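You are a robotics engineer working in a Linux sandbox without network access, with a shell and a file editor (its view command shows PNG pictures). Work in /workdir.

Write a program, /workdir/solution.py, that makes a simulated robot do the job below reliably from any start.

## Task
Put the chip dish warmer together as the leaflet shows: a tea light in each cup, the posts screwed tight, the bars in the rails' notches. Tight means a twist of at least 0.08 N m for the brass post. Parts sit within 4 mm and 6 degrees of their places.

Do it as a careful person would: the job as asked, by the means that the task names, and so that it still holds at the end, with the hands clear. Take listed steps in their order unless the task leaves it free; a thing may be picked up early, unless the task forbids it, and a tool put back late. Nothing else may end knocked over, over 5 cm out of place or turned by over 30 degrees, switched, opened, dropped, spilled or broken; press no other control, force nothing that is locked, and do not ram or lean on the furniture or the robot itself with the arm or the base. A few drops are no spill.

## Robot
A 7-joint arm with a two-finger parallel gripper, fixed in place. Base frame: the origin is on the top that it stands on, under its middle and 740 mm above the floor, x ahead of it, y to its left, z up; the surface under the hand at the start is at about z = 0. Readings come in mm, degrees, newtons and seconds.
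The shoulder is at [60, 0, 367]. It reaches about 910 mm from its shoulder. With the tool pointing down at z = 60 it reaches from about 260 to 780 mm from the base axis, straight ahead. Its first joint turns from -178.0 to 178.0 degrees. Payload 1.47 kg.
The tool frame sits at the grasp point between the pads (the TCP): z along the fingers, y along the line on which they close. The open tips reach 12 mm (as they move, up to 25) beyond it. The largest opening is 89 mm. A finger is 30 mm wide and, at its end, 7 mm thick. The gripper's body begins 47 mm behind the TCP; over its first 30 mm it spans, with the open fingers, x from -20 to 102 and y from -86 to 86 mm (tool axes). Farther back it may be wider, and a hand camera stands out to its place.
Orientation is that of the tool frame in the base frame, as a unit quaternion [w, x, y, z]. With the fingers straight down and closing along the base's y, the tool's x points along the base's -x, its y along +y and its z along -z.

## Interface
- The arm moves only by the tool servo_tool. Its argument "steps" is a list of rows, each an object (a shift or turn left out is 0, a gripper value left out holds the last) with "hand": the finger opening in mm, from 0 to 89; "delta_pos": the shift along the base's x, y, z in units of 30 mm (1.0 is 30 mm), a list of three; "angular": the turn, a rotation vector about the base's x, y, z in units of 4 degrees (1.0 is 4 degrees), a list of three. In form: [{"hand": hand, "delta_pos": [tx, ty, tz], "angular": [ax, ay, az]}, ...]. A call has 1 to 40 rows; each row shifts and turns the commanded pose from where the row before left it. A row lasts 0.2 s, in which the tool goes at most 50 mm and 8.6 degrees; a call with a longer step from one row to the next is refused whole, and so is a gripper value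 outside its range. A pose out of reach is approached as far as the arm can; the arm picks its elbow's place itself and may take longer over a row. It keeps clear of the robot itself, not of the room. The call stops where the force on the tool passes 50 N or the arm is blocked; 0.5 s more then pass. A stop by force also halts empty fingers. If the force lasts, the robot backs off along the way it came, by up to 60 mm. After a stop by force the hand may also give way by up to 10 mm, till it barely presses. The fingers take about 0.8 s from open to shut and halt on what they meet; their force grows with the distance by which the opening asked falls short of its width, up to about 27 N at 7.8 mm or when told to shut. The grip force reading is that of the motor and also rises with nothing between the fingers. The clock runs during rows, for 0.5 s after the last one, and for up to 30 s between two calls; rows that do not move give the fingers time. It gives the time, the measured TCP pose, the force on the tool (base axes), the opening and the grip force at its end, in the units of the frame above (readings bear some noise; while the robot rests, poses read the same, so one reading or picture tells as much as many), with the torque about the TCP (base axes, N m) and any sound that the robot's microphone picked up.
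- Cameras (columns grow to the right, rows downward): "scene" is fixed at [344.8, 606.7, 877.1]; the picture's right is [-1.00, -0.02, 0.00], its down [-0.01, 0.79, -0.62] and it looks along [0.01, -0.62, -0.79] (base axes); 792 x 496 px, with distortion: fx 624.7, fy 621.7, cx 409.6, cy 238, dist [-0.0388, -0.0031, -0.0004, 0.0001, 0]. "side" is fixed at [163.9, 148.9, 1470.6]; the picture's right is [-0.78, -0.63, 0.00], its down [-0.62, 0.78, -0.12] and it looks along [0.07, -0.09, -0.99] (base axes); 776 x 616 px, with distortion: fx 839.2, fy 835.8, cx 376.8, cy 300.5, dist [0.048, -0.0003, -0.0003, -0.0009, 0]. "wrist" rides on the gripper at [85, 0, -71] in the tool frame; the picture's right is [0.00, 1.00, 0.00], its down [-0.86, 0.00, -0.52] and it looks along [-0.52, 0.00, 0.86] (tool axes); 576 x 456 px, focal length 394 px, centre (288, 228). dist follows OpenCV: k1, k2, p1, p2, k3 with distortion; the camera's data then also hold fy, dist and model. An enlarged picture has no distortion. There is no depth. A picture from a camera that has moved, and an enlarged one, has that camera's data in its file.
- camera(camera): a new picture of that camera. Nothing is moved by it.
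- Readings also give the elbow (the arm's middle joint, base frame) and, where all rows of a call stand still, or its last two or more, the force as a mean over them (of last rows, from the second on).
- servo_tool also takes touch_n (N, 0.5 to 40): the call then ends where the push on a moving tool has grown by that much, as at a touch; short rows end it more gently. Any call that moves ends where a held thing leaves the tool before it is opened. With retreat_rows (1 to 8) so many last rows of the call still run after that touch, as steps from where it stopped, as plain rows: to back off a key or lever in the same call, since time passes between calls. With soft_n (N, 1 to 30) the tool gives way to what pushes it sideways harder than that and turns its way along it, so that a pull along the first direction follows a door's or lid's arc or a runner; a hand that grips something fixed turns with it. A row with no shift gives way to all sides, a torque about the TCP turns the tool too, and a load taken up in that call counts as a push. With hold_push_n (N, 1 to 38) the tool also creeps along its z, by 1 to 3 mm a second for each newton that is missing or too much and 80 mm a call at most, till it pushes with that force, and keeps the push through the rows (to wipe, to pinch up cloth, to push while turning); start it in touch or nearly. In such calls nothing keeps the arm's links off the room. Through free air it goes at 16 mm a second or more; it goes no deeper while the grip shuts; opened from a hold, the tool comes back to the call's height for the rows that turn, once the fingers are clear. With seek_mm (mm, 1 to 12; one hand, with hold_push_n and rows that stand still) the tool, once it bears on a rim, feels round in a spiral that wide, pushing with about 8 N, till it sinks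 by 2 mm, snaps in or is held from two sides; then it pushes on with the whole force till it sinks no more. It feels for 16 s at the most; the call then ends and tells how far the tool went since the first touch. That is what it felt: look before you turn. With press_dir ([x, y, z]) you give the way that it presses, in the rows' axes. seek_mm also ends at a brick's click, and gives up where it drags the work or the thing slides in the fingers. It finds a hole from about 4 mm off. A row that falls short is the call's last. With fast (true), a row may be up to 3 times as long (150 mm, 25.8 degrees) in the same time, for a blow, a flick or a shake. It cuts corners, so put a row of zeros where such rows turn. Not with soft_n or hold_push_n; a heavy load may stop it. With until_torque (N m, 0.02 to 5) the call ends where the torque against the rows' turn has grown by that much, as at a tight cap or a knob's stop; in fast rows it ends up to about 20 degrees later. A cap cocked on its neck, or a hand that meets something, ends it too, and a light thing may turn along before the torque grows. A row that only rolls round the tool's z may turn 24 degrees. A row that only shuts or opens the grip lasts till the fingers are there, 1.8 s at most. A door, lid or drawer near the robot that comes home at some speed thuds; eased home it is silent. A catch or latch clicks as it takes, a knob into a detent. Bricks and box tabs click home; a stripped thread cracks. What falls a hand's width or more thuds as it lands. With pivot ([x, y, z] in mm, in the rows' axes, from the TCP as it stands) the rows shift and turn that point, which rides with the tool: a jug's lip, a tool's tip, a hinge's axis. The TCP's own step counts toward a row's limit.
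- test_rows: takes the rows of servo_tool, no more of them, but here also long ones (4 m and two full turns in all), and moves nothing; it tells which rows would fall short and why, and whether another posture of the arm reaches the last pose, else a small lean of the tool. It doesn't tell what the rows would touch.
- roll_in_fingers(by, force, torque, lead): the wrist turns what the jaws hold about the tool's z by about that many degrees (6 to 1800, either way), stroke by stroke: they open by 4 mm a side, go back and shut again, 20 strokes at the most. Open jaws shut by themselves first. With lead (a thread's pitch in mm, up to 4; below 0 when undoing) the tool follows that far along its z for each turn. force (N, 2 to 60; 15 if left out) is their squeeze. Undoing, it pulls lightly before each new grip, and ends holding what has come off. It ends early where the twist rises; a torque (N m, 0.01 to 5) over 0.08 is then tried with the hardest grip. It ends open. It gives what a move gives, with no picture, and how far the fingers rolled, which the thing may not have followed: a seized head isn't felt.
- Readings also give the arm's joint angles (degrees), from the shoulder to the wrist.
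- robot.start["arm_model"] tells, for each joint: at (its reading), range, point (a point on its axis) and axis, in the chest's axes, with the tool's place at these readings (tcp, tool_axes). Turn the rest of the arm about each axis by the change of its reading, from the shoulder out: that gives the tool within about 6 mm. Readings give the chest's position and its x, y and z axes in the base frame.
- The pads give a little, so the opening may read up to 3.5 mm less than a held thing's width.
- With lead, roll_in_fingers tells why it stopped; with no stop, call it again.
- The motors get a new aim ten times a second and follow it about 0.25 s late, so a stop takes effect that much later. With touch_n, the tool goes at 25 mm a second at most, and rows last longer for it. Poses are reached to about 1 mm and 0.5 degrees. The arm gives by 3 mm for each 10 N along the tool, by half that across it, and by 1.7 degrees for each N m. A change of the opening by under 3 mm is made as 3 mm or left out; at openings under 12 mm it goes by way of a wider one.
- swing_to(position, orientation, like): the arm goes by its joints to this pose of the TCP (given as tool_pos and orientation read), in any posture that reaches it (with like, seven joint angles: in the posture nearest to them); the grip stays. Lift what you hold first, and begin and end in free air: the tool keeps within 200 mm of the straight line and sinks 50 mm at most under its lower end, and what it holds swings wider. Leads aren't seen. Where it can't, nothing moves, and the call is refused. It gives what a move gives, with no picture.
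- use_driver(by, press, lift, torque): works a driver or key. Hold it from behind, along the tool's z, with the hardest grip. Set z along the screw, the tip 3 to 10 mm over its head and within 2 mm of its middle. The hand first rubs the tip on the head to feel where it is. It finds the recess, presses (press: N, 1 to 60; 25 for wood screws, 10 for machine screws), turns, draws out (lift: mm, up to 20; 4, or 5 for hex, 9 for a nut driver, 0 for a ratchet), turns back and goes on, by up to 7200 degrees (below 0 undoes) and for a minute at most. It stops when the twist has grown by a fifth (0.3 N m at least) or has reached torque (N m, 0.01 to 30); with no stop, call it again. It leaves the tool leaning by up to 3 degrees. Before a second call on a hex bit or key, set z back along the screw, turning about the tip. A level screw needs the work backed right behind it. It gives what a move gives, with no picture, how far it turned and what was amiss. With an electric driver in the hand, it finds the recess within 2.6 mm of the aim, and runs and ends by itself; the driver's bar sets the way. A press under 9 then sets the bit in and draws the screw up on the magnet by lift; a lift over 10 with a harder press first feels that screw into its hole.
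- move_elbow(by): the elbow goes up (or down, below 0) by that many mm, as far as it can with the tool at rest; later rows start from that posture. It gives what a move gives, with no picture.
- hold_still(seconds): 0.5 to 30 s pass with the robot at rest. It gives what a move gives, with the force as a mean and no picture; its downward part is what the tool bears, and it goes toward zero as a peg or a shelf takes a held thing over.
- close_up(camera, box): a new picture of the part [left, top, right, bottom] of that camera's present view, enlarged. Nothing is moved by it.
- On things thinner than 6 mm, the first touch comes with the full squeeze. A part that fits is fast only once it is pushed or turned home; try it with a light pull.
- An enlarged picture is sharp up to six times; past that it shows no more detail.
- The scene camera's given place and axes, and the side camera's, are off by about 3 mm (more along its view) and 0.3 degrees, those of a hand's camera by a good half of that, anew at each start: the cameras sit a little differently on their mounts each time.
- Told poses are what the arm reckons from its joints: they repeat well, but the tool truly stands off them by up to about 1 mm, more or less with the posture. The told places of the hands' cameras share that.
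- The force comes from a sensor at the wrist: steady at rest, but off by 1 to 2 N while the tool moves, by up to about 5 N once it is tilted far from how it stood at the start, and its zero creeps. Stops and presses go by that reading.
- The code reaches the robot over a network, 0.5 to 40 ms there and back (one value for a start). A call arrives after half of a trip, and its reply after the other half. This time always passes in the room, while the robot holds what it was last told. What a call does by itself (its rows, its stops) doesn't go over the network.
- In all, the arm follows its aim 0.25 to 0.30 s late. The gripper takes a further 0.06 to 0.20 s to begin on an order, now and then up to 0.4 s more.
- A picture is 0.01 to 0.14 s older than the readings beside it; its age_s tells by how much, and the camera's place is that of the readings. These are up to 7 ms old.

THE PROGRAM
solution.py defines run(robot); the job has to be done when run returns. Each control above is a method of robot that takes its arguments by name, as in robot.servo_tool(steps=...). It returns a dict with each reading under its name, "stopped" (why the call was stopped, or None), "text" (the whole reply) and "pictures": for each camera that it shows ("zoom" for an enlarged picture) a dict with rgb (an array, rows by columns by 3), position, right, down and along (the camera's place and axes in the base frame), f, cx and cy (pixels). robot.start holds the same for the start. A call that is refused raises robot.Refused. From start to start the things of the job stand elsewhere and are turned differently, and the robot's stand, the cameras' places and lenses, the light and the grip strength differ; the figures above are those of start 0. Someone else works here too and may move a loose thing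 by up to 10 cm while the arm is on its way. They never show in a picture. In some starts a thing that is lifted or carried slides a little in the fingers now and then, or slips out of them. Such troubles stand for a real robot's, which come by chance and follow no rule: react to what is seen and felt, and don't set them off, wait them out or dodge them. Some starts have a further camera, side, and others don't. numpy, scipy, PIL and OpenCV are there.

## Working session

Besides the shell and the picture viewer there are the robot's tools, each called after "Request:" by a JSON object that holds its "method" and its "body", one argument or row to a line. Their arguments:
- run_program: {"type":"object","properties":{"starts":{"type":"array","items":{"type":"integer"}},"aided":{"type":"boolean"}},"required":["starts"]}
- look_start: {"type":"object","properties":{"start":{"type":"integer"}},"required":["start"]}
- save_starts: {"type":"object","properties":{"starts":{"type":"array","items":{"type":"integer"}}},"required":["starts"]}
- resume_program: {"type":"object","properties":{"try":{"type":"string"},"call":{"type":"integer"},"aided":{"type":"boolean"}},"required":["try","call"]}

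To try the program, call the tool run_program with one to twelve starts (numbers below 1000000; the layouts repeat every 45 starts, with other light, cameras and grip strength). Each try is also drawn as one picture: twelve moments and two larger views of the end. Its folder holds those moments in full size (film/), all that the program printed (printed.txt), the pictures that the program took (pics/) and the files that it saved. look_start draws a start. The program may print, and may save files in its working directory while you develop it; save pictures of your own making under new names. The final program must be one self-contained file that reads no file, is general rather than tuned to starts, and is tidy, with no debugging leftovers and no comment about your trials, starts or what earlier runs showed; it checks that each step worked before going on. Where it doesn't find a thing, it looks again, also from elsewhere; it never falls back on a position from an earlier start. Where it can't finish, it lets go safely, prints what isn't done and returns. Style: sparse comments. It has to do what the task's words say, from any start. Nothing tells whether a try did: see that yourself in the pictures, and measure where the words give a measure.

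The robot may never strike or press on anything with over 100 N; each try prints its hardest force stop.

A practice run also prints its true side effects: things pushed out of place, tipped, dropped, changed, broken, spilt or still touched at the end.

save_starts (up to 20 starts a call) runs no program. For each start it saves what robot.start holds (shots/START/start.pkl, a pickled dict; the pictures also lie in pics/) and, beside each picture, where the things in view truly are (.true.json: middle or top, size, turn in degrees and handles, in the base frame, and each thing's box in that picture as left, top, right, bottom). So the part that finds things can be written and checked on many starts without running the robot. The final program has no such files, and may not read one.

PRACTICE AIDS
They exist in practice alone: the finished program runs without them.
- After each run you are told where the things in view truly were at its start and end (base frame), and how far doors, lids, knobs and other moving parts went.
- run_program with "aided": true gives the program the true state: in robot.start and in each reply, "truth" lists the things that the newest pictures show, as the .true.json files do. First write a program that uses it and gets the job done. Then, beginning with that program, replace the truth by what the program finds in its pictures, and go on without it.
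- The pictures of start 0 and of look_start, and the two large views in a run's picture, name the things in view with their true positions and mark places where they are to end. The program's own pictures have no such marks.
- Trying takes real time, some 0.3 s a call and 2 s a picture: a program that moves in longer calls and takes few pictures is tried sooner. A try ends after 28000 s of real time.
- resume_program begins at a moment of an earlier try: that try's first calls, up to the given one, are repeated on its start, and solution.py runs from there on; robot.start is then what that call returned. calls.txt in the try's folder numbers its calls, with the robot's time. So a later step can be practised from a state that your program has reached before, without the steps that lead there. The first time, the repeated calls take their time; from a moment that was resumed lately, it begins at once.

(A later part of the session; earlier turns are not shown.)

```bash
cd /workdir && cat src/g_find.py src/h_plan.py
```

```text
# ---------------------------------------------------------------- finding things

def find_plate(view, near=None):
    """Rough poses of the plate, with its y axis toward the robot."""
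    frame, reach = (near, 260) if near else (flat(300, 0, PLATE_TOP), 600)
    found = blotches(view.without([(STAND, Pose())]), "dark", PLATE.hulls, range(0, 180, 3), frame,
                     (-reach, reach, -reach, reach), 3, around="wood")
    return [p if p.local(SHOULDER)[1] > 0 else p.turned(Z, 180) for p in found]


FOOTPRINTS = {CUP: ([circle(22, 0)], [0]), LIGHT: ([circle(18, 0)], [0]),
              POST: ([rectangle(-24, 24, -10, 10, 0)], range(0, 180, 15)),
              RAIL: ([rectangle(-124, 124, -10, 10, 0)], range(0, 180, 3)),
              BAR: ([rectangle(-76, 76, -6, 6, 0)], range(0, 180, 4))}
ATTITUDES = {CUP: [np.eye(3)], LIGHT: [np.eye(3)], POST: [turn(Y, 90), turn(Y, -90), np.eye(3)],
             RAIL: [np.eye(3), turn(X, 90), turn(X, -90)], BAR: [np.eye(3), turn(X, 90)]}
COUNTS = {RAIL: 2, BAR: 4, CUP: 3, POST: 4, LIGHT: 3}
# How far a fit may stray along and about the axes.
LEVEL, TILTED, PERCHED = (8, 8, 0.5, 0.1, 0.1, 8), (8, 8, 1.5, 4, 4, 8), (8, 8, 4, 6, 6, 8)
FREE, ASTRAY, SNUG = (3, 3, 3, 6, 6, 6), (6, 6, 6, 8, 8, 8), (0.7, 0.7, 0.7, 0.1, 0.1, 0.1)


def upright(pose):
    return pose.R[2, 2] > 0.75


def showing(shape, R):
    """From the shape's centre to the middle of what shows of it."""
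    return {LIGHT: 9.5 * Z, POST: -7.5 * R[:, 2], RAIL: 5 * Z}.get(shape, 0 * Z)


def resting_poses(shape, spot, view, room):
    """The ways in which the shape may rest so as to show at this spot, each with its slack."""
    local = room.board.local(spot.p) * [1, 1, 0]
    gaps = np.concatenate([local - BOARD.bounds.high, BOARD.bounds.low - local])[[0, 1, 3, 4]]
    outward = room.board.R @ (X, Y, -X, -Y)[gaps.argmax()]
    rests = [(np.eye(3), room.support(spot.p), LEVEL)]
    if abs(gaps.max()) < 32:
        rests = [(np.eye(3), BOARD_TOP, LEVEL), (np.eye(3), TABLE_TOP, LEVEL),
                 (turn(np.cross(Z, outward), 23), BOARD_TOP - 3, TILTED)]
    poses = []
    for attitude, (tilt, ground, slack) in itertools.product(ATTITUDES[shape], rests):
        R = tilt @ spot.R @ attitude
        middle = showing(shape, R)
        height = ground - (shape.corners @ attitude[2]).min() + middle[2]
        if shape is BAR and R[:, 2] @ outward < -0.5:  # it has tipped off the board, top first
            R = R @ turn(X, 180)
        poses.append((Pose(view.at_height(spot.p, height) - middle, R), slack))
    return poses


def perched_poses(shape, spot, view, room):
    """The ways in which the shape may lie on other things so as to show at this spot."""
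    axes = [turn(Z, yaw) @ X for yaw in range(0, 180, 30)] if shape in (CUP, LIGHT) else [spot.R[:, 1]]
    attitudes = {POST: ATTITUDES[POST][:2], BAR: [turn(X, roll) for roll in (0, 90, -45, 45)]}
    poses = []
    for attitude, z in itertools.product(attitudes.get(shape, ATTITUDES[shape]), range(22, 115, 7)):
        R = spot.R @ attitude
        middle = showing(shape, R)
        pose = room.perch(shape, Pose(view.at_height(spot.p, z) - middle, R), axes)
        if pose and abs(pose.p[2] + middle[2] - z) < 7:
            poses.append((pose, PERCHED))
    return poses


def perched(thing, room):
    """Whether the thing is so close to another that it may lie on it."""
    return room.distance(thing.pose(thing.shape.skin), [thing], ground=False).min() < 3


def spot_of(shape, pose):
    """The inverse of `resting_poses`: where the shape shows, with its length along x."""
    length = pose.R[:, 2 if shape is POST else 0]
    return Pose(pose.p + showing(shape, pose.R), turn(Z, heading(length)))


def likelihood(shape, pose, slack, room):
    """Less than 1 for a pose that isn't level, floats or sinks in."""
    points = pose(shape.skin)
    foot, over_board = points[:, 2].min(), BOARD.distance(room.board.local(points)).min()
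    level = max(abs(foot - room.support(spot_of(shape, pose).p)), -over_board)
    tilted = (abs(foot - TABLE_TOP) + abs(over_board)) / 2
    perched = abs(room.distance(points, ground=False).min())
    share, misfit = {LEVEL: (1.0, level), TILTED: (0.95, tilted), PERCHED: (0.9, perched),
                     FREE: (0.88, min(level, tilted, perched))}[slack]
    return share - np.clip(0.04 * (misfit - 1), 0, 0.2)


def pin_score(post, views):
    """How clearly the pin stands out from the barrel."""
    views = [view.without([(BARREL, post)], 1) for view in views]
    return fit(PIN, post, views, SNUG, reach=1.0)[0]


def fit_resting(shape, starts, views, room):
    """The likeliest fit from these starts."""
    def attempt(start, slack, reach=4.0):
        score, pose = fit(shape, start, views, slack, reach=reach)
        return score * likelihood(shape, pose, slack, room), pose, slack

    best = max((attempt(*start) for start in starts), key=first)
    if shape in (BAR, RAIL, POST):
        length = best[1].R[:, 2 if shape is POST else 0] * shape.radius
        slid = [attempt(best[1].shifted(k * length), best[2]) for k in (-0.4, -0.3, -0.15, 0.15, 0.3, 0.4)]
        best = max([best] + slid, key=first)
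    score, pose, slack = max(best, attempt(best[1], FREE, 2.0), key=first)
    if shape is POST and not upright(pose):
        other = attempt(pose * END_FOR_END, slack, 2.0)[1]
        pose = other if pin_score(other, views) > pin_score(pose, views) + 0.1 else pose
    return score, pose


def remeasured(thing, views, room):
    """The likeliest pose near the one that the thing is thought to have."""
    shape, spot, rest = thing.shape, spot_of(thing.shape, thing.pose), copy.copy(room)
    rest.things = [t for t in room.things if t is not thing]
    starts = resting_poses(shape, spot, views[0], rest) + [(thing.pose, TILTED)]
    if perched(thing, room):
        starts += perched_poses(shape, spot, views[0], rest) + [(thing.pose, PERCHED)]
    return fit_resting(shape, starts, views, rest)[1]


def coloured(shape, score, fill):
    """A clear outline makes up for colour lost to highlights. The rails may mirror the dark hand,
    and shadows may pass for a bar."""
    if shape is BAR:
        return score + fill > 1.12
    return fill > (0.25 if shape is RAIL or score > 0.4 else 0.55)


def plausible(shape, score, pose, views):
    fill, share = filled(shape, pose, views)
    foot = pose(shape.corners)[:, 2].min()
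    clear = score > (0.34 if shape in (BAR, RAIL) and pose.p[2] < PLATE_TOP else 0.22 if shape in (BAR, RAIL) else 0.2)
    return clear and coloured(shape, score, fill) and share > 0.4 and foot > -7


def detect_perched(shape, views, room, near):
    """The clearest thing of this shape that lies on other things near this point, as a list."""
    fits = []
    for view in views:
        rest = view.discounting(room.placed(), shape.colour)
        for z in (45, 70, 98):
            for spot in blotches(rest, shape.colour, *FOOTPRINTS[shape], flat(*near[:2], z), (-190, 190) * 2, 2):
                starts = perched_poses(shape, spot, view, room)
                fits += [fit_resting(shape, starts, views, room)] if starts else []
    for score, pose in sorted(fits, key=first, reverse=True):
        if room.distance(pose.p[None])[0] > -3 and plausible(shape, score, pose, views):
            return [Thing(shape, pose)]
    return []


def detect(shape, views, room, count):
    """Up to so many things of this shape in the views, the clearest first."""
    footprint, yaws = FOOTPRINTS[shape]
    frame = room.board.shifted((19 if shape is LIGHT else 10) * Z)
    spots, fits = [], []
    for view in views:
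        for spot in blotches(view, shape.colour, footprint, yaws, frame, (-540, 540, -230, 340), count + 1):
            if any(np.linalg.norm(spot.p - done) < 10 for done in spots):
                continue
            useful = [v for v in views if v is view or v.sees(spot(np.vstack(footprint))).any()]
            score, pose = fit_resting(shape, resting_poses(shape, spot, view, room), useful, room)
            if plausible(shape, score, pose, useful):
                fits.append((score, pose, useful))
                spots.append(spot.p)
    found = []
    for score, pose, useful in sorted(fits, key=lambda f: -f[0]):
        if plausible(shape, score, pose, [v.without([(shape, p) for p in found]) for v in useful]):
            found.append(pose)
    return [Thing(shape, pose) for pose in found[:count]]


# ---------------------------------------------------------------- planning

NOTHING, TOO_HARD = (math.inf, None, None), 22
BACK_OFF, SLIDE = 45.0, 30.0
LEANS = {lean: abs(lean) / 12 for lean in range(-30, 31, 10)}
SLANTS = {-40: 1.5, -35: 0.3, -30: 0.3, 45: 1.0, 50: 0.3, 55: 0.0, 60: 0.5}
GRIP_DEPTH = {CUP: 9.5, LIGHT: 9.0, POST: 25.0, RAIL: 12.0, BAR: 12.0}


def to_be_screwed(thing):
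    return thing.shape is POST and upright(thing.pose)


def tips_apart(shape):
    """The opening with which the fingertips bear on the thing's top."""
    return 34 if shape is CUP else 0


def backed(tool, by=BACK_OFF):
    return tool.shifted(-by * tool.R[:, 2])


@functools.lru_cache(None)
def grip_pose(width, depth, lean):
    """The tool in a frame on top of what it grips (x ahead, z up), with the pads so deep and centred."""
    R = facing(0, lean)
    x, z = np.meshgrid(np.arange(-15.0, 16), tip_depth(width) - np.arange(35.0))
    pad = np.stack([x, 0 * x, z], -1).reshape(-1, 3) @ R.T
    bottom = pad[:, 2].min()
    return Pose((-pad[pad[:, 2] < bottom + depth, 0].mean(), 0, -depth - bottom), R)


def top_side(shape, pose):
    """The direction that will point up when the thing rests level, as it lies now."""
    _, y, z = pose.R.T
    if upright(pose):
        return z
    return y * np.sign(y[2]) if shape in (BAR, RAIL) else unit(Z - z * z[2])


def holds(shape, pose, righting):
    """Where the thing can be pinched: the direction along the pads, the part between them, and offsets along them."""
    x, _, z = pose.R.T
    body = pose(shape.solids[0].corners)
    if shape in (BAR, RAIL):
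        offsets = (0, -12, 12, -24, 24, -45, 45, -58, 58) if shape is BAR else (0, -10, 10, -35, 35, -50, 50)
        return [(ahead, body, offsets) for ahead in (x, -x)]
    if upright(pose):
        return [(unit(np.cross(turn(Z, yaw) @ Y, z)), body, [0]) for yaw in range(0, 360, 15)]
    ways = [(ahead, body, (0, -7, 7, -14, 14) if shape is POST else [0]) for ahead in (z, -z)]
    if not righting:
        ways += [(unit(np.cross(ahead, Z)), pose(shape.corners), (-3, 3, -8, 8)) for ahead in (z, -z)]
    return ways


def grasps(shape, pose, righting=False):
    """Ways to take the thing from above: cost, tool pose and width. A quarter turn needs a slanted grasp."""
    up, depth, leans = top_side(shape, pose), GRIP_DEPTH[shape], LEANS
    if upright(pose):
        leans = {0: 0} if shape is POST else LEANS
    elif shape in (BAR, RAIL):
        depth = 11.0 if shape is BAR else 8.5
    else:
        depth, leans = shape.solids[0].radius + 8, SLANTS if righting else LEANS
    for ahead, part, offsets in holds(shape, pose, righting):
        R = np.column_stack([ahead, np.cross(up, ahead), up])
        low, high = (part @ R).min(0), (part @ R).max(0)
        frame, width = Pose(R @ (*(low + high)[:2] / 2, high[2]), R), round(high[1] - low[1])
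        for lean, offset in itertools.product(leans, offsets):
            tool = frame.shifted(offset * ahead) * grip_pose(width, depth, lean)
            if leans is not SLANTS or tool.R[:, 2] @ pose.R[:, 2] < 0:
                cost = abs(offset) / 12 + leans[lean] + 7 * (width > 60)
                cost += TOO_HARD * (shape is RAIL and abs(offset) > 10)  # a last resort, to move it into the open
                yield cost + strain(tool) + strain(backed(tool)) / 2, tool, width


def opening_for(room, tool, width, thing, pose):
    """The widest opening with which the hand can come to the thing at this pose, and what that costs."""
    skin, needed = hand_skin(width)
    if (tool(skin)[:, 2] - needed).min() > room.support(pose.p) and room.clearance([tool], width, [thing]) > 0:
        way = [backed(tool, by) for by in (0, 15, 30, BACK_OFF)]
        for cost, spare in ((0, 22), (1, 15), (3, 9)):
            skin, needed = hand_skin(round(width + spare))
            if (room.clearance(way, width + spare, [thing]) > 0
                    and (thing.shape.distance(pose.local(tool(skin))) > needed).all()):
                cost += 2 * (room.clearance([tool.shifted(6 * Z)], width + spare, [thing]) < 4)
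                return cost + (max(0, 125 - room.headroom(wrist_of(tool) + SHOULDER)) / 25) ** 2, width + spare
    return math.inf, None


def best_release(room, thing, held, width, places, now):
    """The easiest of the (cost, pose) places for a thing so held: cost, place and opening."""
    options = []
    for cost, place in places:
        tool = place * held.inv()
        options.append((cost + strain(tool) + abs(twist_of(tool) - twist_of(now)) / 200, place, tool))
    best = NOTHING
    for cost, place, tool in sorted(options, key=first)[:100]:
        if cost >= best[0]:
            break
        extra, opening = opening_for(room, tool, width, thing, place)
        best = min(best, (cost + extra + strain(backed(tool)) / 2, place, opening), key=first)
    return best


def doubt(room, tool):
    return sum(4 * tool.near(failed, 30, 25) for failed in room.failed_grasps)


def best_grasp(room, thing, places, now=None):
    """The easiest grasp that also serves for one of the places: cost, tool pose, and details
    (the width held, the opening before that, and the tool's pose at that place)."""
    options = []
    righting = not upright(thing.pose) and any(upright(place) for _, place in places)
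    for cost, tool, width in grasps(thing.shape, thing.pose, righting):
        detour = now is not None and not backed(tool).near(now, 10, 9)
        options.append((cost + doubt(room, tool) + 3 * detour, tool, width))
    best, least = NOTHING, min(map(first, places), default=math.inf)
    for cost, tool, width in sorted(options, key=first):
        if cost + least >= best[0] - 0.5:
            break
        extra, opening = opening_for(room, tool, width, thing, thing.pose)
        if cost + extra < best[0]:
            held = tool.inv() * thing.pose
            later, place, _ = best_release(room, thing, held, width, places, tool)
            if place:
                best = min(best, (cost + extra + later, tool, (width, opening, place * held.inv())), key=first)
    return best


def best_slide(room, thing, places):
    """How a thing that can't be gripped is best slid, with the fingertips on its top: cost, tool pose and shift."""
    pose, width, best = thing.pose, tips_apart(thing.shape), NOTHING
    points, spot = pose(thing.shape.skin), spot_of(thing.shape, pose)
    top = points[np.linalg.norm((points - spot.p)[:, :2], axis=1) < 25, 2].max()
    for way in range(0, 360, 30):
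        frame = flat(*spot.p[:2], top, heading(spot.R[:, 0]) + way)
        shift = frame.R @ X * SLIDE
        gaps = [room.distance(points + k * shift + 2.5 * Z, [thing], ground=False).min() for k in (0, 0.3, 0.7)]
        if min(gaps) < min(gaps[0] - 1, 3) or room.support(pose.p + shift) != room.support(pose.p):
            continue
        thing.pose = pose.shifted(0.7 * shift)
        later = min(best_grasp(room, thing, places)[0], 30) + (25 - min(gaps[-1], 25)) / 3
        thing.pose = pose
        for yaw, lean in itertools.product(range(0, 360, 90), (0, -15, -30, 15)):
            tool = frame * flat(-4, 0, 0, yaw) * grip_pose(width, 0.5, lean)
            cost = later + strain(tool) + abs(lean) / 10 + yaw % 180 / 45 + doubt(room, tool)
            if cost < best[0] and room.clearance([backed(tool, 3), backed(tool, 3).shifted(shift)], width, [thing]) > 0:
                best = (cost, tool, shift)
    return best


def turned_places(shape, pose, step=15):
    """The pose and those that look the same."""
    return [(0, pose * flat(0, 0, 0, yaw)) for yaw in range(0, 360, 180 if shape in (BAR, RAIL) else step)]


def free_places(room, thing, attitude=np.eye(3), away_from=None):
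    """Roomy places on the board, within easy reach and on the way to the plate, each with its cost."""
    shape, spots = thing.shape, []
    height = -(shape.corners @ attitude[2]).min()
    yaws = range(0, 180, 30) if shape in (BAR, RAIL) else [0]
    for u, v, yaw in itertools.product(range(-360, 361, 30), range(-130, 101, 25), yaws):
        pose = room.board * flat(u, v, height, yaw) * Pose(R=attitude)
        cost = (across(pose.p - thing.pose.p) + across(pose.p - room.plate.pose.p) / 2) / 150
        cost += abs(across(pose.p - SHOULDER) - 390) / 70
        if (BOARD.distance(room.board.local(pose(shape.corners * 1.15)) * [1, 1, 0] - Z) < 0).all():
            spots.append((cost, pose))
    places = []
    for cost, pose in sorted(spots, key=first):
        points = pose(shape.skin[::3])
        spare = room.distance(points, [thing], ground=False).min()
        if away_from:
            spare = min(spare, PLATE.distance(away_from.local(points)).min())
        if spare > 16:
            places += [(cost + (40 - spare) / 6, Pose(pose.p, p.R @ attitude))
                       for _, p in turned_places(shape, Pose(pose.p, pose.R @ attitude.T), 30)]
            if len(places) >= 200:
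                break
    return places


def seat_places(thing, seat):
    """The poses in which the thing can go to this seat. A bar taken on its side goes into the notches aslant
    and settles when it is let go."""
    places = turned_places(thing.shape, seat)
    if upright(thing.pose):
        return places
    side = math.copysign(1, thing.pose.R[2, 1])
    return [(0, pose * Pose((0, -2.1 * side, 2.5), turn(X, 20 * side))) for _, pose in places]


def righting_places(room, thing):
    """Where a thing on its side can be stood up. A rail is set on its edge and falls the rest of the way."""
    if thing.shape is not RAIL:
        return free_places(room, thing)
    places = free_places(room, thing, turn(X, math.copysign(46, thing.pose.R[2, 1])))
    return [(cost + 2 * lift, pose.shifted(lift * Z)) for cost, pose in places[:40] for lift in (0, 2)]


def resting_places(room, thing, away_from=None):
    """Places for the thing as it lies. One on its side is laid so that it can be righted next."""
    shape = thing.shape

    def later(pose):
        if upright(pose):
            return 0
        if shape in (BAR, RAIL):
            return 8 * abs(pose.R[:, 0] @ unit((pose.p - SHOULDER) * [1, 1, 0]))
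        cost, tool, width = min(grasps(shape, pose, righting=True), key=first)
        return cost + opening_for(room, tool, width, thing, pose)[0] if cost < 3 else 12

    attitude = turn_between(top_side(shape, thing.pose) @ thing.pose.R, Z)
    return [(cost + later(pose), pose) for cost, pose in free_places(room, thing, attitude, away_from)]


def way_out(room, thing):
    """What it costs to bring the thing into the open, the thing, and the places for it."""
    places = resting_places(room, thing)
    cost = best_grasp(room, thing, places)[0]
    return cost if cost < math.inf else 30 + best_slide(room, thing, places)[0], thing, places


def plate_shift(room):
    """A pose near the plate's first one in which the hand can turn over each stud, and the things in its way."""
    def awkwardness(pose):
        cost = 0.0
        for stud in pose([(x, y, 60) for x, y in STUDS]):
            cost += (max(0, 235 - across(stud - SHOULDER)) / 10) ** 2
            cost += (max(0, 58 - STAND.distance(stud)) / 5) ** 2
        return cost + np.linalg.norm(pose.p - room.plate.pose.p) / 40

    def in_the_way(pose):
        return [t for t in room.things if any(PLATE.distance(p.local(t.pose(t.shape.skin))).min() < 8
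                                              for p in in_steps(room.plate.pose, [pose], 15))]

    home = room.board.shifted((PLATE_TOP - BOARD_TOP) * Z)
    options = [home.shifted(turn(Z, way) @ X * by).turned(Z, yaw)
               for way, by, yaw in itertools.product(range(0, 360, 10), (20, 30, 40), range(-20, 21, 5))]
    best = (awkwardness(room.plate.pose) - 3, None, [])
    for cost, pose in sorted(((awkwardness(p) + abs(wrap(heading(p.R[:, 0]) - heading(home.R[:, 0]))) / 20, p)
                              for p in options), key=first):
        if cost >= best[0]:
            break
        blocking = in_the_way(pose)
        best = min(best, (cost + sum(2 if t.shape.radius < 50 else 5 for t in blocking), pose, blocking), key=first)
    return best[1:]
```

Request:
{"method": "run_program", "body": {
  "starts": [225,231,232,234,238,239,240,242,243,247,251,252]
}}

```text
start 225: the program ran to its end; ended at 808 s after 386 calls; force stops 0; side effects: none; picture: runs/063_start225/film.png
truly, at the start (base frame, mm): candle cup middle [620.0, 124.0, 15.0], turned -32.0 degrees; tea light middle [545.0, 203.0, 16.0], turned 112.0 degrees; candle cup middle [513.0, 55.0, 17.0], turned -83.0 degrees; tea light middle [436.0, 100.0, 20.0], turned 110.0 degrees; candle cup middle [442.0, -94.0, 17.0], turned -171.0 degrees; tea light middle [611.0, 24.0, 20.0], turned -27.0 degrees; notched rail middle [168.0, -380.0, 18.0], turned -135.0 degrees; notched rail middle [122.0, -334.0, 18.0], turned -135.0 degrees; grid bar middle [99.0, -191.0, 18.0], turned -135.0 degrees; grid bar middle [59.0, -231.0, 18.0], turned -135.0 degrees; grid bar middle [20.0, -270.0, 18.0], turned -135.0 degrees; grid bar middle [-20.0, -310.0, 18.0], turned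 -135.0 degrees; brass post middle [442.0, 193.0, 21.0], turned -131.0 degrees; brass post middle [308.0, 181.0, 11.0], turned 149.0 degrees; brass post middle [350.0, 230.0, 11.0], turned 156.0 degrees; brass post middle [346.0, 114.0, 21.0], turned 80.0 degrees
truly, at the end (base frame, mm): candle cup middle [323.0, -56.0, 31.0], turned 5.0 degrees; tea light middle [323.0, -56.0, 38.0], turned 114.0 degrees; candle cup middle [296.0, -110.0, 31.0], turned -176.0 degrees; tea light middle [295.0, -110.0, 38.0], turned 51.0 degrees; candle cup middle [272.0, -165.0, 31.0], turned 159.0 degrees; tea light middle [272.0, -165.0, 38.0], turned -67.0 degrees; notched rail middle [247.0, -86.0, 82.0], turned -116.0 degrees; notched rail middle [348.0, -135.0, 82.0], turned -116.0 degrees; grid bar middle [329.0, -43.0, 90.0], turned -115.0 degrees; grid bar middle [266.0, -179.0, 90.0], turned -116.0 degrees; grid bar middle [287.0, -134.0, 90.0], turned -116.0 degrees; grid bar middle [308.0, -88.0, 90.0], turned -116.0 degrees; brass post middle [394.0, -37.0, 57.0], turned -37.0 degrees; brass post middle [200.0, -183.0, 57.0], turned -42.0 degrees; brass post middle [293.0, 11.0, 57.0], turned 179.0 degrees; brass post middle [301.0, -232.0, 57.0], turned 108.0 degrees
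#152 Trying again: stopped in row 4: the held thing left the tool; the commanded pose is now the measured one.
#386 All assembled.

start 231: the program ran to its end; ended at 797 s after 401 calls; force stops 0; side effects: none; picture: runs/063_start231/film.png
truly, at the start (base frame, mm): candle cup middle [532.0, 118.0, 17.0], turned 53.0 degrees; tea light middle [636.0, 53.0, 20.0], turned 53.0 degrees; candle cup middle [527.0, 25.0, 17.0], turned -135.0 degrees; tea light middle [449.0, 98.0, 20.0], turned 90.0 degrees; candle cup middle [437.0, -103.0, 17.0], turned -128.0 degrees; tea light middle [410.0, 28.0, 20.0], turned -135.0 degrees; notched rail middle [168.0, -380.0, 18.0], turned -135.0 degrees; notched rail middle [122.0, -334.0, 18.0], turned -135.0 degrees; grid bar middle [99.0, -191.0, 18.0], turned -135.0 degrees; grid bar middle [59.0, -231.0, 18.0], turned -135.0 degrees; grid bar middle [20.0, -270.0, 18.0], turned -135.0 degrees; grid bar middle [-20.0, -310.0, 18.0], turned -135.0 degrees; brass post middle [497.0, 232.0, 21.0], turned -49.0 degrees; brass post middle [297.0, 157.0, 15.0], turned 6.0 degrees; brass post middle [377.0, 209.0, 21.0], turned -95.0 degrees; brass post middle [359.0, 114.0, 21.0], turned -35.0 degrees
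truly, at the end (base frame, mm): candle cup middle [324.0, -55.0, 31.0], turned 46.0 degrees; tea light middle [298.0, -110.0, 38.0], turned 51.0 degrees; candle cup middle [273.0, -164.0, 31.0], turned -175.0 degrees; tea light middle [323.0, -56.0, 38.0], turned 97.0 degrees; candle cup middle [298.0, -109.0, 31.0], turned -94.0 degrees; tea light middle [273.0, -163.0, 38.0], turned 178.0 degrees; notched rail middle [248.0, -85.0, 82.0], turned -115.0 degrees; notched rail middle [350.0, -134.0, 82.0], turned -115.0 degrees; grid bar middle [331.0, -42.0, 90.0], turned -115.0 degrees; grid bar middle [267.0, -178.0, 90.0], turned -116.0 degrees; grid bar middle [288.0, -132.0, 90.0], turned -115.0 degrees; grid bar middle [309.0, -87.0, 90.0], turned -115.0 degrees; brass post middle [303.0, -232.0, 57.0], turned 125.0 degrees; brass post middle [202.0, -184.0, 57.0], turned -3.0 degrees; brass post middle [395.0, -36.0, 57.0], turned 0.0 degrees; brass post middle [294.0, 12.0, 57.0], turned 162.0 degrees
#148 Trying again: the post won't tighten.
#270 Trying again: stopped in row 8: the held thing left the tool; the commanded pose is now the measured one.
#401 All assembled.

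start 232: the program ran to its end; ended at 816 s after 406 calls; force stops 0; side effects: none; picture: runs/063_start232/film.png
truly, at the start (base frame, mm): candle cup middle [465.0, 142.0, 17.0], turned 47.0 degrees; tea light middle [534.0, 176.0, 20.0], turned 61.0 degrees; candle cup middle [564.0, -23.0, 17.0], turned 10.0 degrees; tea light middle [623.0, 21.0, 17.0], turned 104.0 degrees; candle cup middle [462.0, -71.0, 17.0], turned 46.0 degrees; tea light middle [373.0, 54.0, 20.0], turned 44.0 degrees; notched rail middle [168.0, -380.0, 18.0], turned -135.0 degrees; notched rail middle [122.0, -334.0, 18.0], turned -135.0 degrees; grid bar middle [99.0, -191.0, 18.0], turned -135.0 degrees; grid bar middle [59.0, -231.0, 18.0], turned -135.0 degrees; grid bar middle [20.0, -270.0, 18.0], turned -135.0 degrees; grid bar middle [-20.0, -310.0, 18.0], turned -135.0 degrees; brass post middle [521.0, 263.0, 11.0], turned 88.0 degrees; brass post middle [407.0, 119.0, 21.0], turned -140.0 degrees; brass post middle [343.0, 203.0, 12.0], turned -136.0 degrees; brass post middle [293.0, 162.0, 11.0], turned 139.0 degrees
truly, at the end (base frame, mm): candle cup middle [273.0, -165.0, 31.0], turned -5.0 degrees; tea light middle [272.0, -165.0, 38.0], turned 0.0 degrees; candle cup middle [324.0, -56.0, 31.0], turned 54.0 degrees; tea light middle [325.0, -57.0, 38.0], turned 52.0 degrees; candle cup middle [298.0, -110.0, 31.0], turned 74.0 degrees; tea light middle [298.0, -110.0, 38.0], turned 48.0 degrees; notched rail middle [248.0, -86.0, 82.0], turned -115.0 degrees; notched rail middle [348.0, -133.0, 82.0], turned -115.0 degrees; grid bar middle [330.0, -41.0, 90.0], turned -115.0 degrees; grid bar middle [265.0, -176.0, 90.0], turned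 -115.0 degrees; grid bar middle [288.0, -133.0, 90.0], turned -116.0 degrees; grid bar middle [308.0, -87.0, 90.0], turned -115.0 degrees; brass post middle [293.0, 11.0, 57.0], turned 25.0 degrees; brass post middle [395.0, -37.0, 57.0], turned -22.0 degrees; brass post middle [302.0, -232.0, 57.0], turned 118.0 degrees; brass post middle [201.0, -184.0, 57.0], turned 20.0 degrees
#217 Trying again: stopped in row 4: the held thing left the tool; the commanded pose is now the measured one.
#350 Trying again: stopped in row 1: the held thing left the tool; the commanded pose is now the measured one.
#404 All assembled.

start 234: the program ran to its end; ended at 786 s after 389 calls; force stops 0; side effects: none; picture: runs/063_start234/film.png
truly, at the start (base frame, mm): candle cup middle [491.0, 49.0, 17.0], turned -72.0 degrees; tea light middle [583.0, -20.0, 17.0], turned 52.0 degrees; candle cup middle [394.0, 11.0, 17.0], turned 41.0 degrees; tea light middle [469.0, 115.0, 20.0], turned -132.0 degrees; candle cup middle [396.0, -150.0, 17.0], turned 64.0 degrees; tea light middle [501.0, 203.0, 20.0], turned 177.0 degrees; notched rail middle [128.0, -433.0, 18.0], turned -132.0 degrees; notched rail middle [122.0, -334.0, 18.0], turned -135.0 degrees; grid bar middle [99.0, -191.0, 18.0], turned -135.0 degrees; grid bar middle [59.0, -231.0, 18.0], turned -135.0 degrees; grid bar middle [20.0, -270.0, 18.0], turned -135.0 degrees; grid bar middle [-20.0, -310.0, 18.0], turned -135.0 degrees; brass post middle [447.0, 239.0, 21.0], turned -131.0 degrees; brass post middle [365.0, 88.0, 21.0], turned -176.0 degrees; brass post middle [378.0, 200.0, 21.0], turned 134.0 degrees; brass post middle [330.0, 144.0, 21.0], turned -67.0 degrees
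truly, at the end (base frame, mm): candle cup middle [268.0, -169.0, 31.0], turned -113.0 degrees; tea light middle [320.0, -61.0, 38.0], turned 13.0 degrees; candle cup middle [319.0, -61.0, 31.0], turned 60.0 degrees; tea light middle [268.0, -168.0, 38.0], turned 173.0 degrees; candle cup middle [294.0, -114.0, 31.0], turned 103.0 degrees; tea light middle [294.0, -114.0, 38.0], turned 104.0 degrees; notched rail middle [344.0, -140.0, 82.0], turned -115.0 degrees; notched rail middle [243.0, -93.0, 82.0], turned -115.0 degrees; grid bar middle [325.0, -49.0, 90.0], turned -115.0 degrees; grid bar middle [262.0, -184.0, 90.0], turned -115.0 degrees; grid bar middle [285.0, -140.0, 90.0], turned -115.0 degrees; grid bar middle [304.0, -94.0, 90.0], turned -115.0 degrees; brass post middle [390.0, -41.0, 57.0], turned 141.0 degrees; brass post middle [298.0, -237.0, 57.0], turned 99.0 degrees; brass post middle [289.0, 6.0, 57.0], turned -28.0 degrees; brass post middle [197.0, -189.0, 57.0], turned -70.0 degrees
#60 Trying again: the cup is not where it was.
#389 All assembled.

start 238: the program ran to its end; ended at 777 s after 402 calls; force stops 0; side effects: none; picture: runs/063_start238/film.png
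truly, at the start (base frame, mm): candle cup middle [602.0, 115.0, 17.0], turned 63.0 degrees; tea light middle [539.0, 188.0, 20.0], turned -125.0 degrees; candle cup middle [520.0, 47.0, 17.0], turned -107.0 degrees; tea light middle [465.0, 133.0, 20.0], turned 162.0 degrees; candle cup middle [419.0, -116.0, 17.0], turned 59.0 degrees; tea light middle [410.0, 28.0, 20.0], turned -135.0 degrees; notched rail middle [168.0, -380.0, 18.0], turned -135.0 degrees; notched rail middle [122.0, -334.0, 18.0], turned -135.0 degrees; grid bar middle [99.0, -191.0, 18.0], turned -135.0 degrees; grid bar middle [59.0, -231.0, 18.0], turned -135.0 degrees; grid bar middle [20.0, -270.0, 18.0], turned -135.0 degrees; grid bar middle [-20.0, -310.0, 18.0], turned -135.0 degrees; brass post middle [492.0, 287.0, 11.0], turned 23.0 degrees; brass post middle [344.0, 87.0, 21.0], turned -172.0 degrees; brass post middle [356.0, 144.0, 21.0], turned -60.0 degrees; brass post middle [409.0, 117.0, 21.0], turned -169.0 degrees
truly, at the end (base frame, mm): candle cup middle [325.0, -57.0, 31.0], turned 75.0 degrees; tea light middle [297.0, -111.0, 38.0], turned -143.0 degrees; candle cup middle [272.0, -164.0, 31.0], turned -147.0 degrees; tea light middle [271.0, -164.0, 38.0], turned 114.0 degrees; candle cup middle [298.0, -110.0, 31.0], turned -2.0 degrees; tea light middle [325.0, -57.0, 38.0], turned -120.0 degrees; notched rail middle [248.0, -86.0, 82.0], turned -116.0 degrees; notched rail middle [348.0, -135.0, 82.0], turned -116.0 degrees; grid bar middle [330.0, -43.0, 90.0], turned -116.0 degrees; grid bar middle [265.0, -177.0, 90.0], turned -116.0 degrees; grid bar middle [287.0, -134.0, 90.0], turned -116.0 degrees; grid bar middle [309.0, -89.0, 90.0], turned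 -116.0 degrees; brass post middle [301.0, -232.0, 57.0], turned -17.0 degrees; brass post middle [295.0, 11.0, 57.0], turned 152.0 degrees; brass post middle [200.0, -183.0, 57.0], turned -68.0 degrees; brass post middle [396.0, -38.0, 57.0], turned 136.0 degrees
#122 Trying again: stopped in row 5: the held thing left the tool; the commanded pose is now the measured one.
#310 Trying again: the rail is not where it was.
#401 All assembled.

start 239: the program ran to its end; ended at 760 s after 375 calls; force stops 0; side effects: none; picture: runs/063_start239/film.png
truly, at the start (base frame, mm): candle cup middle [625.0, 93.0, 17.0], turned 52.0 degrees; tea light middle [557.0, 187.0, 18.0], turned -72.0 degrees; candle cup middle [551.0, 1.0, 17.0], turned -1.0 degrees; tea light middle [453.0, 117.0, 20.0], turned 144.0 degrees; candle cup middle [405.0, -146.0, 17.0], turned -49.0 degrees; tea light middle [410.0, 28.0, 20.0], turned -135.0 degrees; notched rail middle [168.0, -380.0, 18.0], turned -135.0 degrees; notched rail middle [45.0, -423.0, 18.0], turned 53.0 degrees; grid bar middle [99.0, -191.0, 18.0], turned -135.0 degrees; grid bar middle [59.0, -231.0, 18.0], turned -135.0 degrees; grid bar middle [20.0, -270.0, 18.0], turned -135.0 degrees; grid bar middle [-20.0, -310.0, 18.0], turned -135.0 degrees; brass post middle [432.0, 243.0, 21.0], turned -32.0 degrees; brass post middle [307.0, 111.0, 21.0], turned -137.0 degrees; brass post middle [339.0, 51.0, 21.0], turned -110.0 degrees; brass post middle [364.0, 177.0, 21.0], turned -69.0 degrees
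truly, at the end (base frame, mm): candle cup middle [300.0, -111.0, 31.0], turned 72.0 degrees; tea light middle [326.0, -55.0, 38.0], turned -55.0 degrees; candle cup middle [274.0, -165.0, 31.0], turned -45.0 degrees; tea light middle [274.0, -164.0, 38.0], turned 86.0 degrees; candle cup middle [326.0, -56.0, 31.0], turned -3.0 degrees; tea light middle [299.0, -111.0, 38.0], turned -135.0 degrees; notched rail middle [350.0, -136.0, 82.0], turned -116.0 degrees; notched rail middle [248.0, -87.0, 82.0], turned 64.0 degrees; grid bar middle [331.0, -44.0, 90.0], turned -116.0 degrees; grid bar middle [266.0, -179.0, 90.0], turned -116.0 degrees; grid bar middle [288.0, -134.0, 90.0], turned -116.0 degrees; grid bar middle [310.0, -89.0, 90.0], turned -116.0 degrees; brass post middle [396.0, -38.0, 57.0], turned 2.0 degrees; brass post middle [303.0, -233.0, 57.0], turned -66.0 degrees; brass post middle [202.0, -184.0, 57.0], turned 94.0 degrees; brass post middle [295.0, 11.0, 57.0], turned 148.0 degrees
#284 Trying again: stopped in row 4: the held thing left the tool; the commanded pose is now the measured one.
#372 All assembled.

start 240: the program ran to its end; ended at 765 s after 371 calls; force stops 0; side effects: none; picture: runs/063_start240/film.png
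truly, at the start (base frame, mm): candle cup middle [564.0, 108.0, 17.0], turned 98.0 degrees; tea light middle [515.0, 170.0, 20.0], turned 94.0 degrees; candle cup middle [527.0, 25.0, 17.0], turned -135.0 degrees; tea light middle [594.0, -9.0, 17.0], turned -114.0 degrees; candle cup middle [380.0, -139.0, 17.0], turned 48.0 degrees; tea light middle [669.0, 79.0, 16.0], turned 141.0 degrees; notched rail middle [168.0, -380.0, 18.0], turned -135.0 degrees; notched rail middle [122.0, -334.0, 18.0], turned -135.0 degrees; grid bar middle [99.0, -191.0, 18.0], turned -135.0 degrees; grid bar middle [59.0, -231.0, 18.0], turned -135.0 degrees; grid bar middle [20.0, -270.0, 18.0], turned -135.0 degrees; grid bar middle [-20.0, -310.0, 18.0], turned -135.0 degrees; brass post middle [377.0, 233.0, 11.0], turned 61.0 degrees; brass post middle [347.0, 60.0, 21.0], turned 45.0 degrees; brass post middle [244.0, 158.0, 11.0], turned -21.0 degrees; brass post middle [299.0, 177.0, 11.0], turned 161.0 degrees
truly, at the end (base frame, mm): candle cup middle [325.0, -55.0, 31.0], turned 117.0 degrees; tea light middle [272.0, -162.0, 38.0], turned 44.0 degrees; candle cup middle [273.0, -163.0, 31.0], turned -173.0 degrees; tea light middle [298.0, -109.0, 38.0], turned -152.0 degrees; candle cup middle [299.0, -109.0, 31.0], turned 86.0 degrees; tea light middle [324.0, -55.0, 38.0], turned -178.0 degrees; notched rail middle [250.0, -84.0, 82.0], turned -117.0 degrees; notched rail middle [349.0, -134.0, 82.0], turned -116.0 degrees; grid bar middle [332.0, -41.0, 90.0], turned -116.0 degrees; grid bar middle [265.0, -176.0, 90.0], turned -116.0 degrees; grid bar middle [288.0, -131.0, 90.0], turned -116.0 degrees; grid bar middle [310.0, -86.0, 90.0], turned -116.0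 degrees; brass post middle [200.0, -181.0, 57.0], turned 96.0 degrees; brass post middle [397.0, -37.0, 57.0], turned 117.0 degrees; brass post middle [297.0, 13.0, 57.0], turned -145.0 degrees; brass post middle [301.0, -231.0, 57.0], turned -70.0 degrees
#47 Trying again: the cup is not where it was.
#371 All assembled.

start 242: the program ran to its end; ended at 743 s after 357 calls; force stops 0; side effects: none; picture: runs/063_start242/film.png
truly, at the start (base frame, mm): candle cup middle [598.0, 118.0, 17.0], turned -97.0 degrees; tea light middle [587.0, -18.0, 17.0], turned -150.0 degrees; candle cup middle [527.0, 25.0, 17.0], turned -135.0 degrees; tea light middle [486.0, 170.0, 20.0], turned -18.0 degrees; candle cup middle [470.0, -8.0, 17.0], turned 134.0 degrees; tea light middle [465.0, 91.0, 20.0], turned 176.0 degrees; notched rail middle [168.0, -380.0, 18.0], turned -135.0 degrees; notched rail middle [122.0, -334.0, 18.0], turned -135.0 degrees; grid bar middle [99.0, -191.0, 18.0], turned -135.0 degrees; grid bar middle [59.0, -231.0, 18.0], turned -135.0 degrees; grid bar middle [20.0, -270.0, 18.0], turned -135.0 degrees; grid bar middle [-37.0, -338.0, 18.0], turned -159.0 degrees; brass post middle [448.0, 243.0, 21.0], turned 151.0 degrees; brass post middle [427.0, 139.0, 21.0], turned -170.0 degrees; brass post middle [361.0, 79.0, 21.0], turned 151.0 degrees; brass post middle [271.0, 156.0, 11.0], turned -98.0 degrees
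truly, at the end (base frame, mm): candle cup middle [325.0, -55.0, 31.0], turned -80.0 degrees; tea light middle [324.0, -55.0, 38.0], turned -163.0 degrees; candle cup middle [273.0, -164.0, 31.0], turned -176.0 degrees; tea light middle [273.0, -163.0, 38.0], turned -76.0 degrees; candle cup middle [299.0, -109.0, 31.0], turned 149.0 degrees; tea light middle [298.0, -108.0, 38.0], turned 132.0 degrees; notched rail middle [249.0, -86.0, 82.0], turned -116.0 degrees; notched rail middle [350.0, -134.0, 82.0], turned -116.0 degrees; grid bar middle [332.0, -43.0, 90.0], turned -116.0 degrees; grid bar middle [266.0, -177.0, 90.0], turned -116.0 degrees; grid bar middle [310.0, -88.0, 90.0], turned -116.0 degrees; grid bar middle [290.0, -133.0, 90.0], turned -116.0 degrees; brass post middle [201.0, -183.0, 57.0], turned 71.0 degrees; brass post middle [396.0, -37.0, 57.0], turned -26.0 degrees; brass post middle [295.0, 12.0, 57.0], turned 120.0 degrees; brass post middle [302.0, -231.0, 57.0], turned 86.0 degrees
#356 All assembled.

start 243: the program ran to its end; ended at 782 s after 389 calls; force stops 0; side effects: none; picture: runs/063_start243/film.png
truly, at the start (base frame, mm): candle cup middle [556.0, 97.0, 17.0], turned -136.0 degrees; tea light middle [538.0, 205.0, 18.0], turned 96.0 degrees; candle cup middle [497.0, 138.0, 17.0], turned 140.0 degrees; tea light middle [619.0, 128.0, 17.0], turned -47.0 degrees; candle cup middle [455.0, -54.0, 17.0], turned 49.0 degrees; tea light middle [365.0, 59.0, 20.0], turned -39.0 degrees; notched rail middle [231.0, -312.0, 18.0], turned 38.0 degrees; notched rail middle [122.0, -334.0, 18.0], turned -135.0 degrees; grid bar middle [99.0, -191.0, 18.0], turned -135.0 degrees; grid bar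 middle [59.0, -231.0, 18.0], turned -135.0 degrees; grid bar middle [20.0, -270.0, 18.0], turned -135.0 degrees; grid bar middle [-48.0, -344.0, 18.0], turned -131.0 degrees; brass post middle [514.0, 267.0, 11.0], turned -60.0 degrees; brass post middle [391.0, 208.0, 21.0], turned -152.0 degrees; brass post middle [395.0, 106.0, 21.0], turned -94.0 degrees; brass post middle [328.0, 146.0, 21.0], turned 12.0 degrees
truly, at the end (base frame, mm): candle cup middle [323.0, -58.0, 31.0], turned -127.0 degrees; tea light middle [296.0, -113.0, 38.0], turned 64.0 degrees; candle cup middle [272.0, -166.0, 31.0], turned 81.0 degrees; tea light middle [322.0, -58.0, 38.0], turned -9.0 degrees; candle cup middle [297.0, -113.0, 31.0], turned 73.0 degrees; tea light middle [272.0, -166.0, 38.0], turned -96.0 degrees; notched rail middle [248.0, -87.0, 82.0], turned 64.0 degrees; notched rail middle [348.0, -135.0, 82.0], turned -116.0 degrees; grid bar middle [330.0, -44.0, 90.0], turned -116.0 degrees; grid bar middle [265.0, -179.0, 90.0], turned -116.0 degrees; grid bar middle [288.0, -134.0, 90.0], turned -116.0 degrees; grid bar middle [309.0, -89.0, 90.0], turned -116.0 degrees; brass post middle [301.0, -233.0, 57.0], turned 95.0 degrees; brass post middle [395.0, -39.0, 57.0], turned -40.0 degrees; brass post middle [200.0, -185.0, 57.0], turned -97.0 degrees; brass post middle [294.0, 10.0, 57.0], turned 2.0 degrees
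#367 Trying again: stopped in row 5: the held thing left the tool; the commanded pose is now the measured one.
#389 All assembled.

start 247: the program ran to its end; ended at 736 s after 360 calls; force stops 0; side effects: none; picture: runs/063_start247/film.png
truly, at the start (base frame, mm): candle cup middle [670.0, 82.0, 14.0], turned 16.0 degrees; tea light middle [565.0, 90.0, 20.0], turned 131.0 degrees; candle cup middle [552.0, -3.0, 17.0], turned -46.0 degrees; tea light middle [457.0, 122.0, 20.0], turned -113.0 degrees; candle cup middle [470.0, -81.0, 17.0], turned 152.0 degrees; tea light middle [428.0, 47.0, 20.0], turned 121.0 degrees; notched rail middle [209.0, -317.0, 18.0], turned -138.0 degrees; notched rail middle [122.0, -334.0, 18.0], turned -135.0 degrees; grid bar middle [99.0, -191.0, 18.0], turned -135.0 degrees; grid bar middle [59.0, -231.0, 18.0], turned -135.0 degrees; grid bar middle [20.0, -270.0, 18.0], turned -135.0 degrees; grid bar middle [-18.0, -333.0, 18.0], turned 74.0 degrees; brass post middle [505.0, 271.0, 11.0], turned 26.0 degrees; brass post middle [344.0, 205.0, 12.0], turned 83.0 degrees; brass post middle [310.0, 159.0, 18.0], turned 61.0 degrees; brass post middle [368.0, 160.0, 21.0], turned 115.0 degrees
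truly, at the end (base frame, mm): candle cup middle [324.0, -56.0, 31.0], turned 53.0 degrees; tea light middle [324.0, -56.0, 38.0], turned 128.0 degrees; candle cup middle [274.0, -165.0, 31.0], turned -87.0 degrees; tea light middle [274.0, -165.0, 38.0], turned -165.0 degrees; candle cup middle [300.0, -112.0, 31.0], turned 173.0 degrees; tea light middle [300.0, -112.0, 38.0], turned 94.0 degrees; notched rail middle [249.0, -88.0, 82.0], turned -115.0 degrees; notched rail middle [350.0, -136.0, 82.0], turned -115.0 degrees; grid bar middle [268.0, -179.0, 90.0], turned -115.0 degrees; grid bar middle [310.0, -89.0, 90.0], turned -115.0 degrees; grid bar middle [288.0, -134.0, 90.0], turned -115.0 degrees; grid bar middle [331.0, -44.0, 90.0], turned 65.0 degrees; brass post middle [203.0, -186.0, 57.0], turned -170.0 degrees; brass post middle [396.0, -37.0, 57.0], turned 113.0 degrees; brass post middle [304.0, -233.0, 57.0], turned 12.0 degrees; brass post middle [294.0, 10.0, 57.0], turned 123.0 degrees
#163 Trying again: no way to take the post.
#360 All assembled.

start 251: the program ran to its end; ended at 828 s after 409 calls; force stops 0; side effects: none; picture: runs/063_start251/film.png
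truly, at the start (base frame, mm): candle cup middle [620.0, 89.0, 17.0], turned -16.0 degrees; tea light middle [530.0, 166.0, 20.0], turned 156.0 degrees; candle cup middle [527.0, 25.0, 17.0], turned -135.0 degrees; tea light middle [489.0, 89.0, 20.0], turned -120.0 degrees; candle cup middle [333.0, -209.0, 17.0], turned -172.0 degrees; tea light middle [403.0, 65.0, 20.0], turned -39.0 degrees; notched rail middle [168.0, -380.0, 18.0], turned -135.0 degrees; notched rail middle [122.0, -334.0, 18.0], turned -135.0 degrees; grid bar middle [99.0, -191.0, 18.0], turned -135.0 degrees; grid bar middle [59.0, -231.0, 18.0], turned -135.0 degrees; grid bar middle [20.0, -270.0, 18.0], turned -135.0 degrees; grid bar middle [-20.0, -310.0, 18.0], turned -135.0 degrees; brass post middle [471.0, 328.0, 11.0], turned -70.0 degrees; brass post middle [340.0, 189.0, 18.0], turned 80.0 degrees; brass post middle [283.0, 152.0, 14.0], turned 91.0 degrees; brass post middle [308.0, 80.0, 21.0], turned 168.0 degrees
truly, at the end (base frame, mm): candle cup middle [314.0, -71.0, 31.0], turned -7.0 degrees; tea light middle [256.0, -177.0, 38.0], turned 96.0 degrees; candle cup middle [256.0, -177.0, 31.0], turned -176.0 degrees; tea light middle [314.0, -72.0, 38.0], turned -111.0 degrees; candle cup middle [285.0, -125.0, 31.0], turned 147.0 degrees; tea light middle [285.0, -125.0, 38.0], turned -114.0 degrees; notched rail middle [236.0, -98.0, 82.0], turned -119.0 degrees; notched rail middle [333.0, -152.0, 82.0], turned -119.0 degrees; grid bar middle [321.0, -59.0, 90.0], turned -119.0 degrees; grid bar middle [248.0, -191.0, 90.0], turned -119.0 degrees; grid bar middle [272.0, -146.0, 90.0], turned -119.0 degrees; grid bar middle [296.0, -104.0, 90.0], turned -119.0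 degrees; brass post middle [282.0, -246.0, 57.0], turned -163.0 degrees; brass post middle [288.0, -3.0, 57.0], turned -10.0 degrees; brass post middle [184.0, -192.0, 57.0], turned -23.0 degrees; brass post middle [386.0, -58.0, 57.0], turned 20.0 degrees
#124 Trying again: the post is not where it was.
#408 All assembled.

start 252: the program ran to its end; ended at 717 s after 353 calls; force stops 0; side effects: none; picture: runs/063_start252/film.png
truly, at the start (base frame, mm): candle cup middle [609.0, 134.0, 16.0], turned -60.0 degrees; tea light middle [514.0, 185.0, 20.0], turned 29.0 degrees; candle cup middle [564.0, -8.0, 17.0], turned 157.0 degrees; tea light middle [501.0, 43.0, 20.0], turned 137.0 degrees; candle cup middle [347.0, -213.0, 17.0], turned 136.0 degrees; tea light middle [395.0, 22.0, 20.0], turned -41.0 degrees; notched rail middle [169.0, -358.0, 18.0], turned -137.0 degrees; notched rail middle [122.0, -334.0, 18.0], turned -135.0 degrees; grid bar middle [99.0, -191.0, 18.0], turned -135.0 degrees; grid bar middle [59.0, -231.0, 18.0], turned -135.0 degrees; grid bar middle [-78.0, -332.0, 15.0], turned -122.0 degrees; grid bar middle [-20.0, -310.0, 18.0], turned -135.0 degrees; brass post middle [485.0, 237.0, 21.0], turned 137.0 degrees; brass post middle [324.0, 266.0, 11.0], turned 100.0 degrees; brass post middle [307.0, 166.0, 15.0], turned 78.0 degrees; brass post middle [355.0, 99.0, 21.0], turned -173.0 degrees
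truly, at the end (base frame, mm): candle cup middle [322.0, -56.0, 31.0], turned -42.0 degrees; tea light middle [296.0, -111.0, 38.0], turned 12.0 degrees; candle cup middle [271.0, -165.0, 31.0], turned 117.0 degrees; tea light middle [270.0, -164.0, 38.0], turned 93.0 degrees; candle cup middle [296.0, -110.0, 31.0], turned 179.0 degrees; tea light middle [321.0, -56.0, 38.0], turned -60.0 degrees; notched rail middle [348.0, -135.0, 82.0], turned -115.0 degrees; notched rail middle [246.0, -86.0, 82.0], turned -116.0 degrees; grid bar middle [264.0, -177.0, 90.0], turned -116.0 degrees; grid bar middle [308.0, -88.0, 90.0], turned -116.0 degrees; grid bar middle [329.0, -42.0, 90.0], turned -116.0 degrees; grid bar middle [287.0, -133.0, 90.0], turned -116.0 degrees; brass post middle [394.0, -37.0, 57.0], turned 17.0 degrees; brass post middle [300.0, -232.0, 57.0], turned -17.0 degrees; brass post middle [293.0, 11.0, 57.0], turned 16.0 degrees; brass post middle [199.0, -183.0, 57.0], turned 70.0 degrees
#352 All assembled.
```

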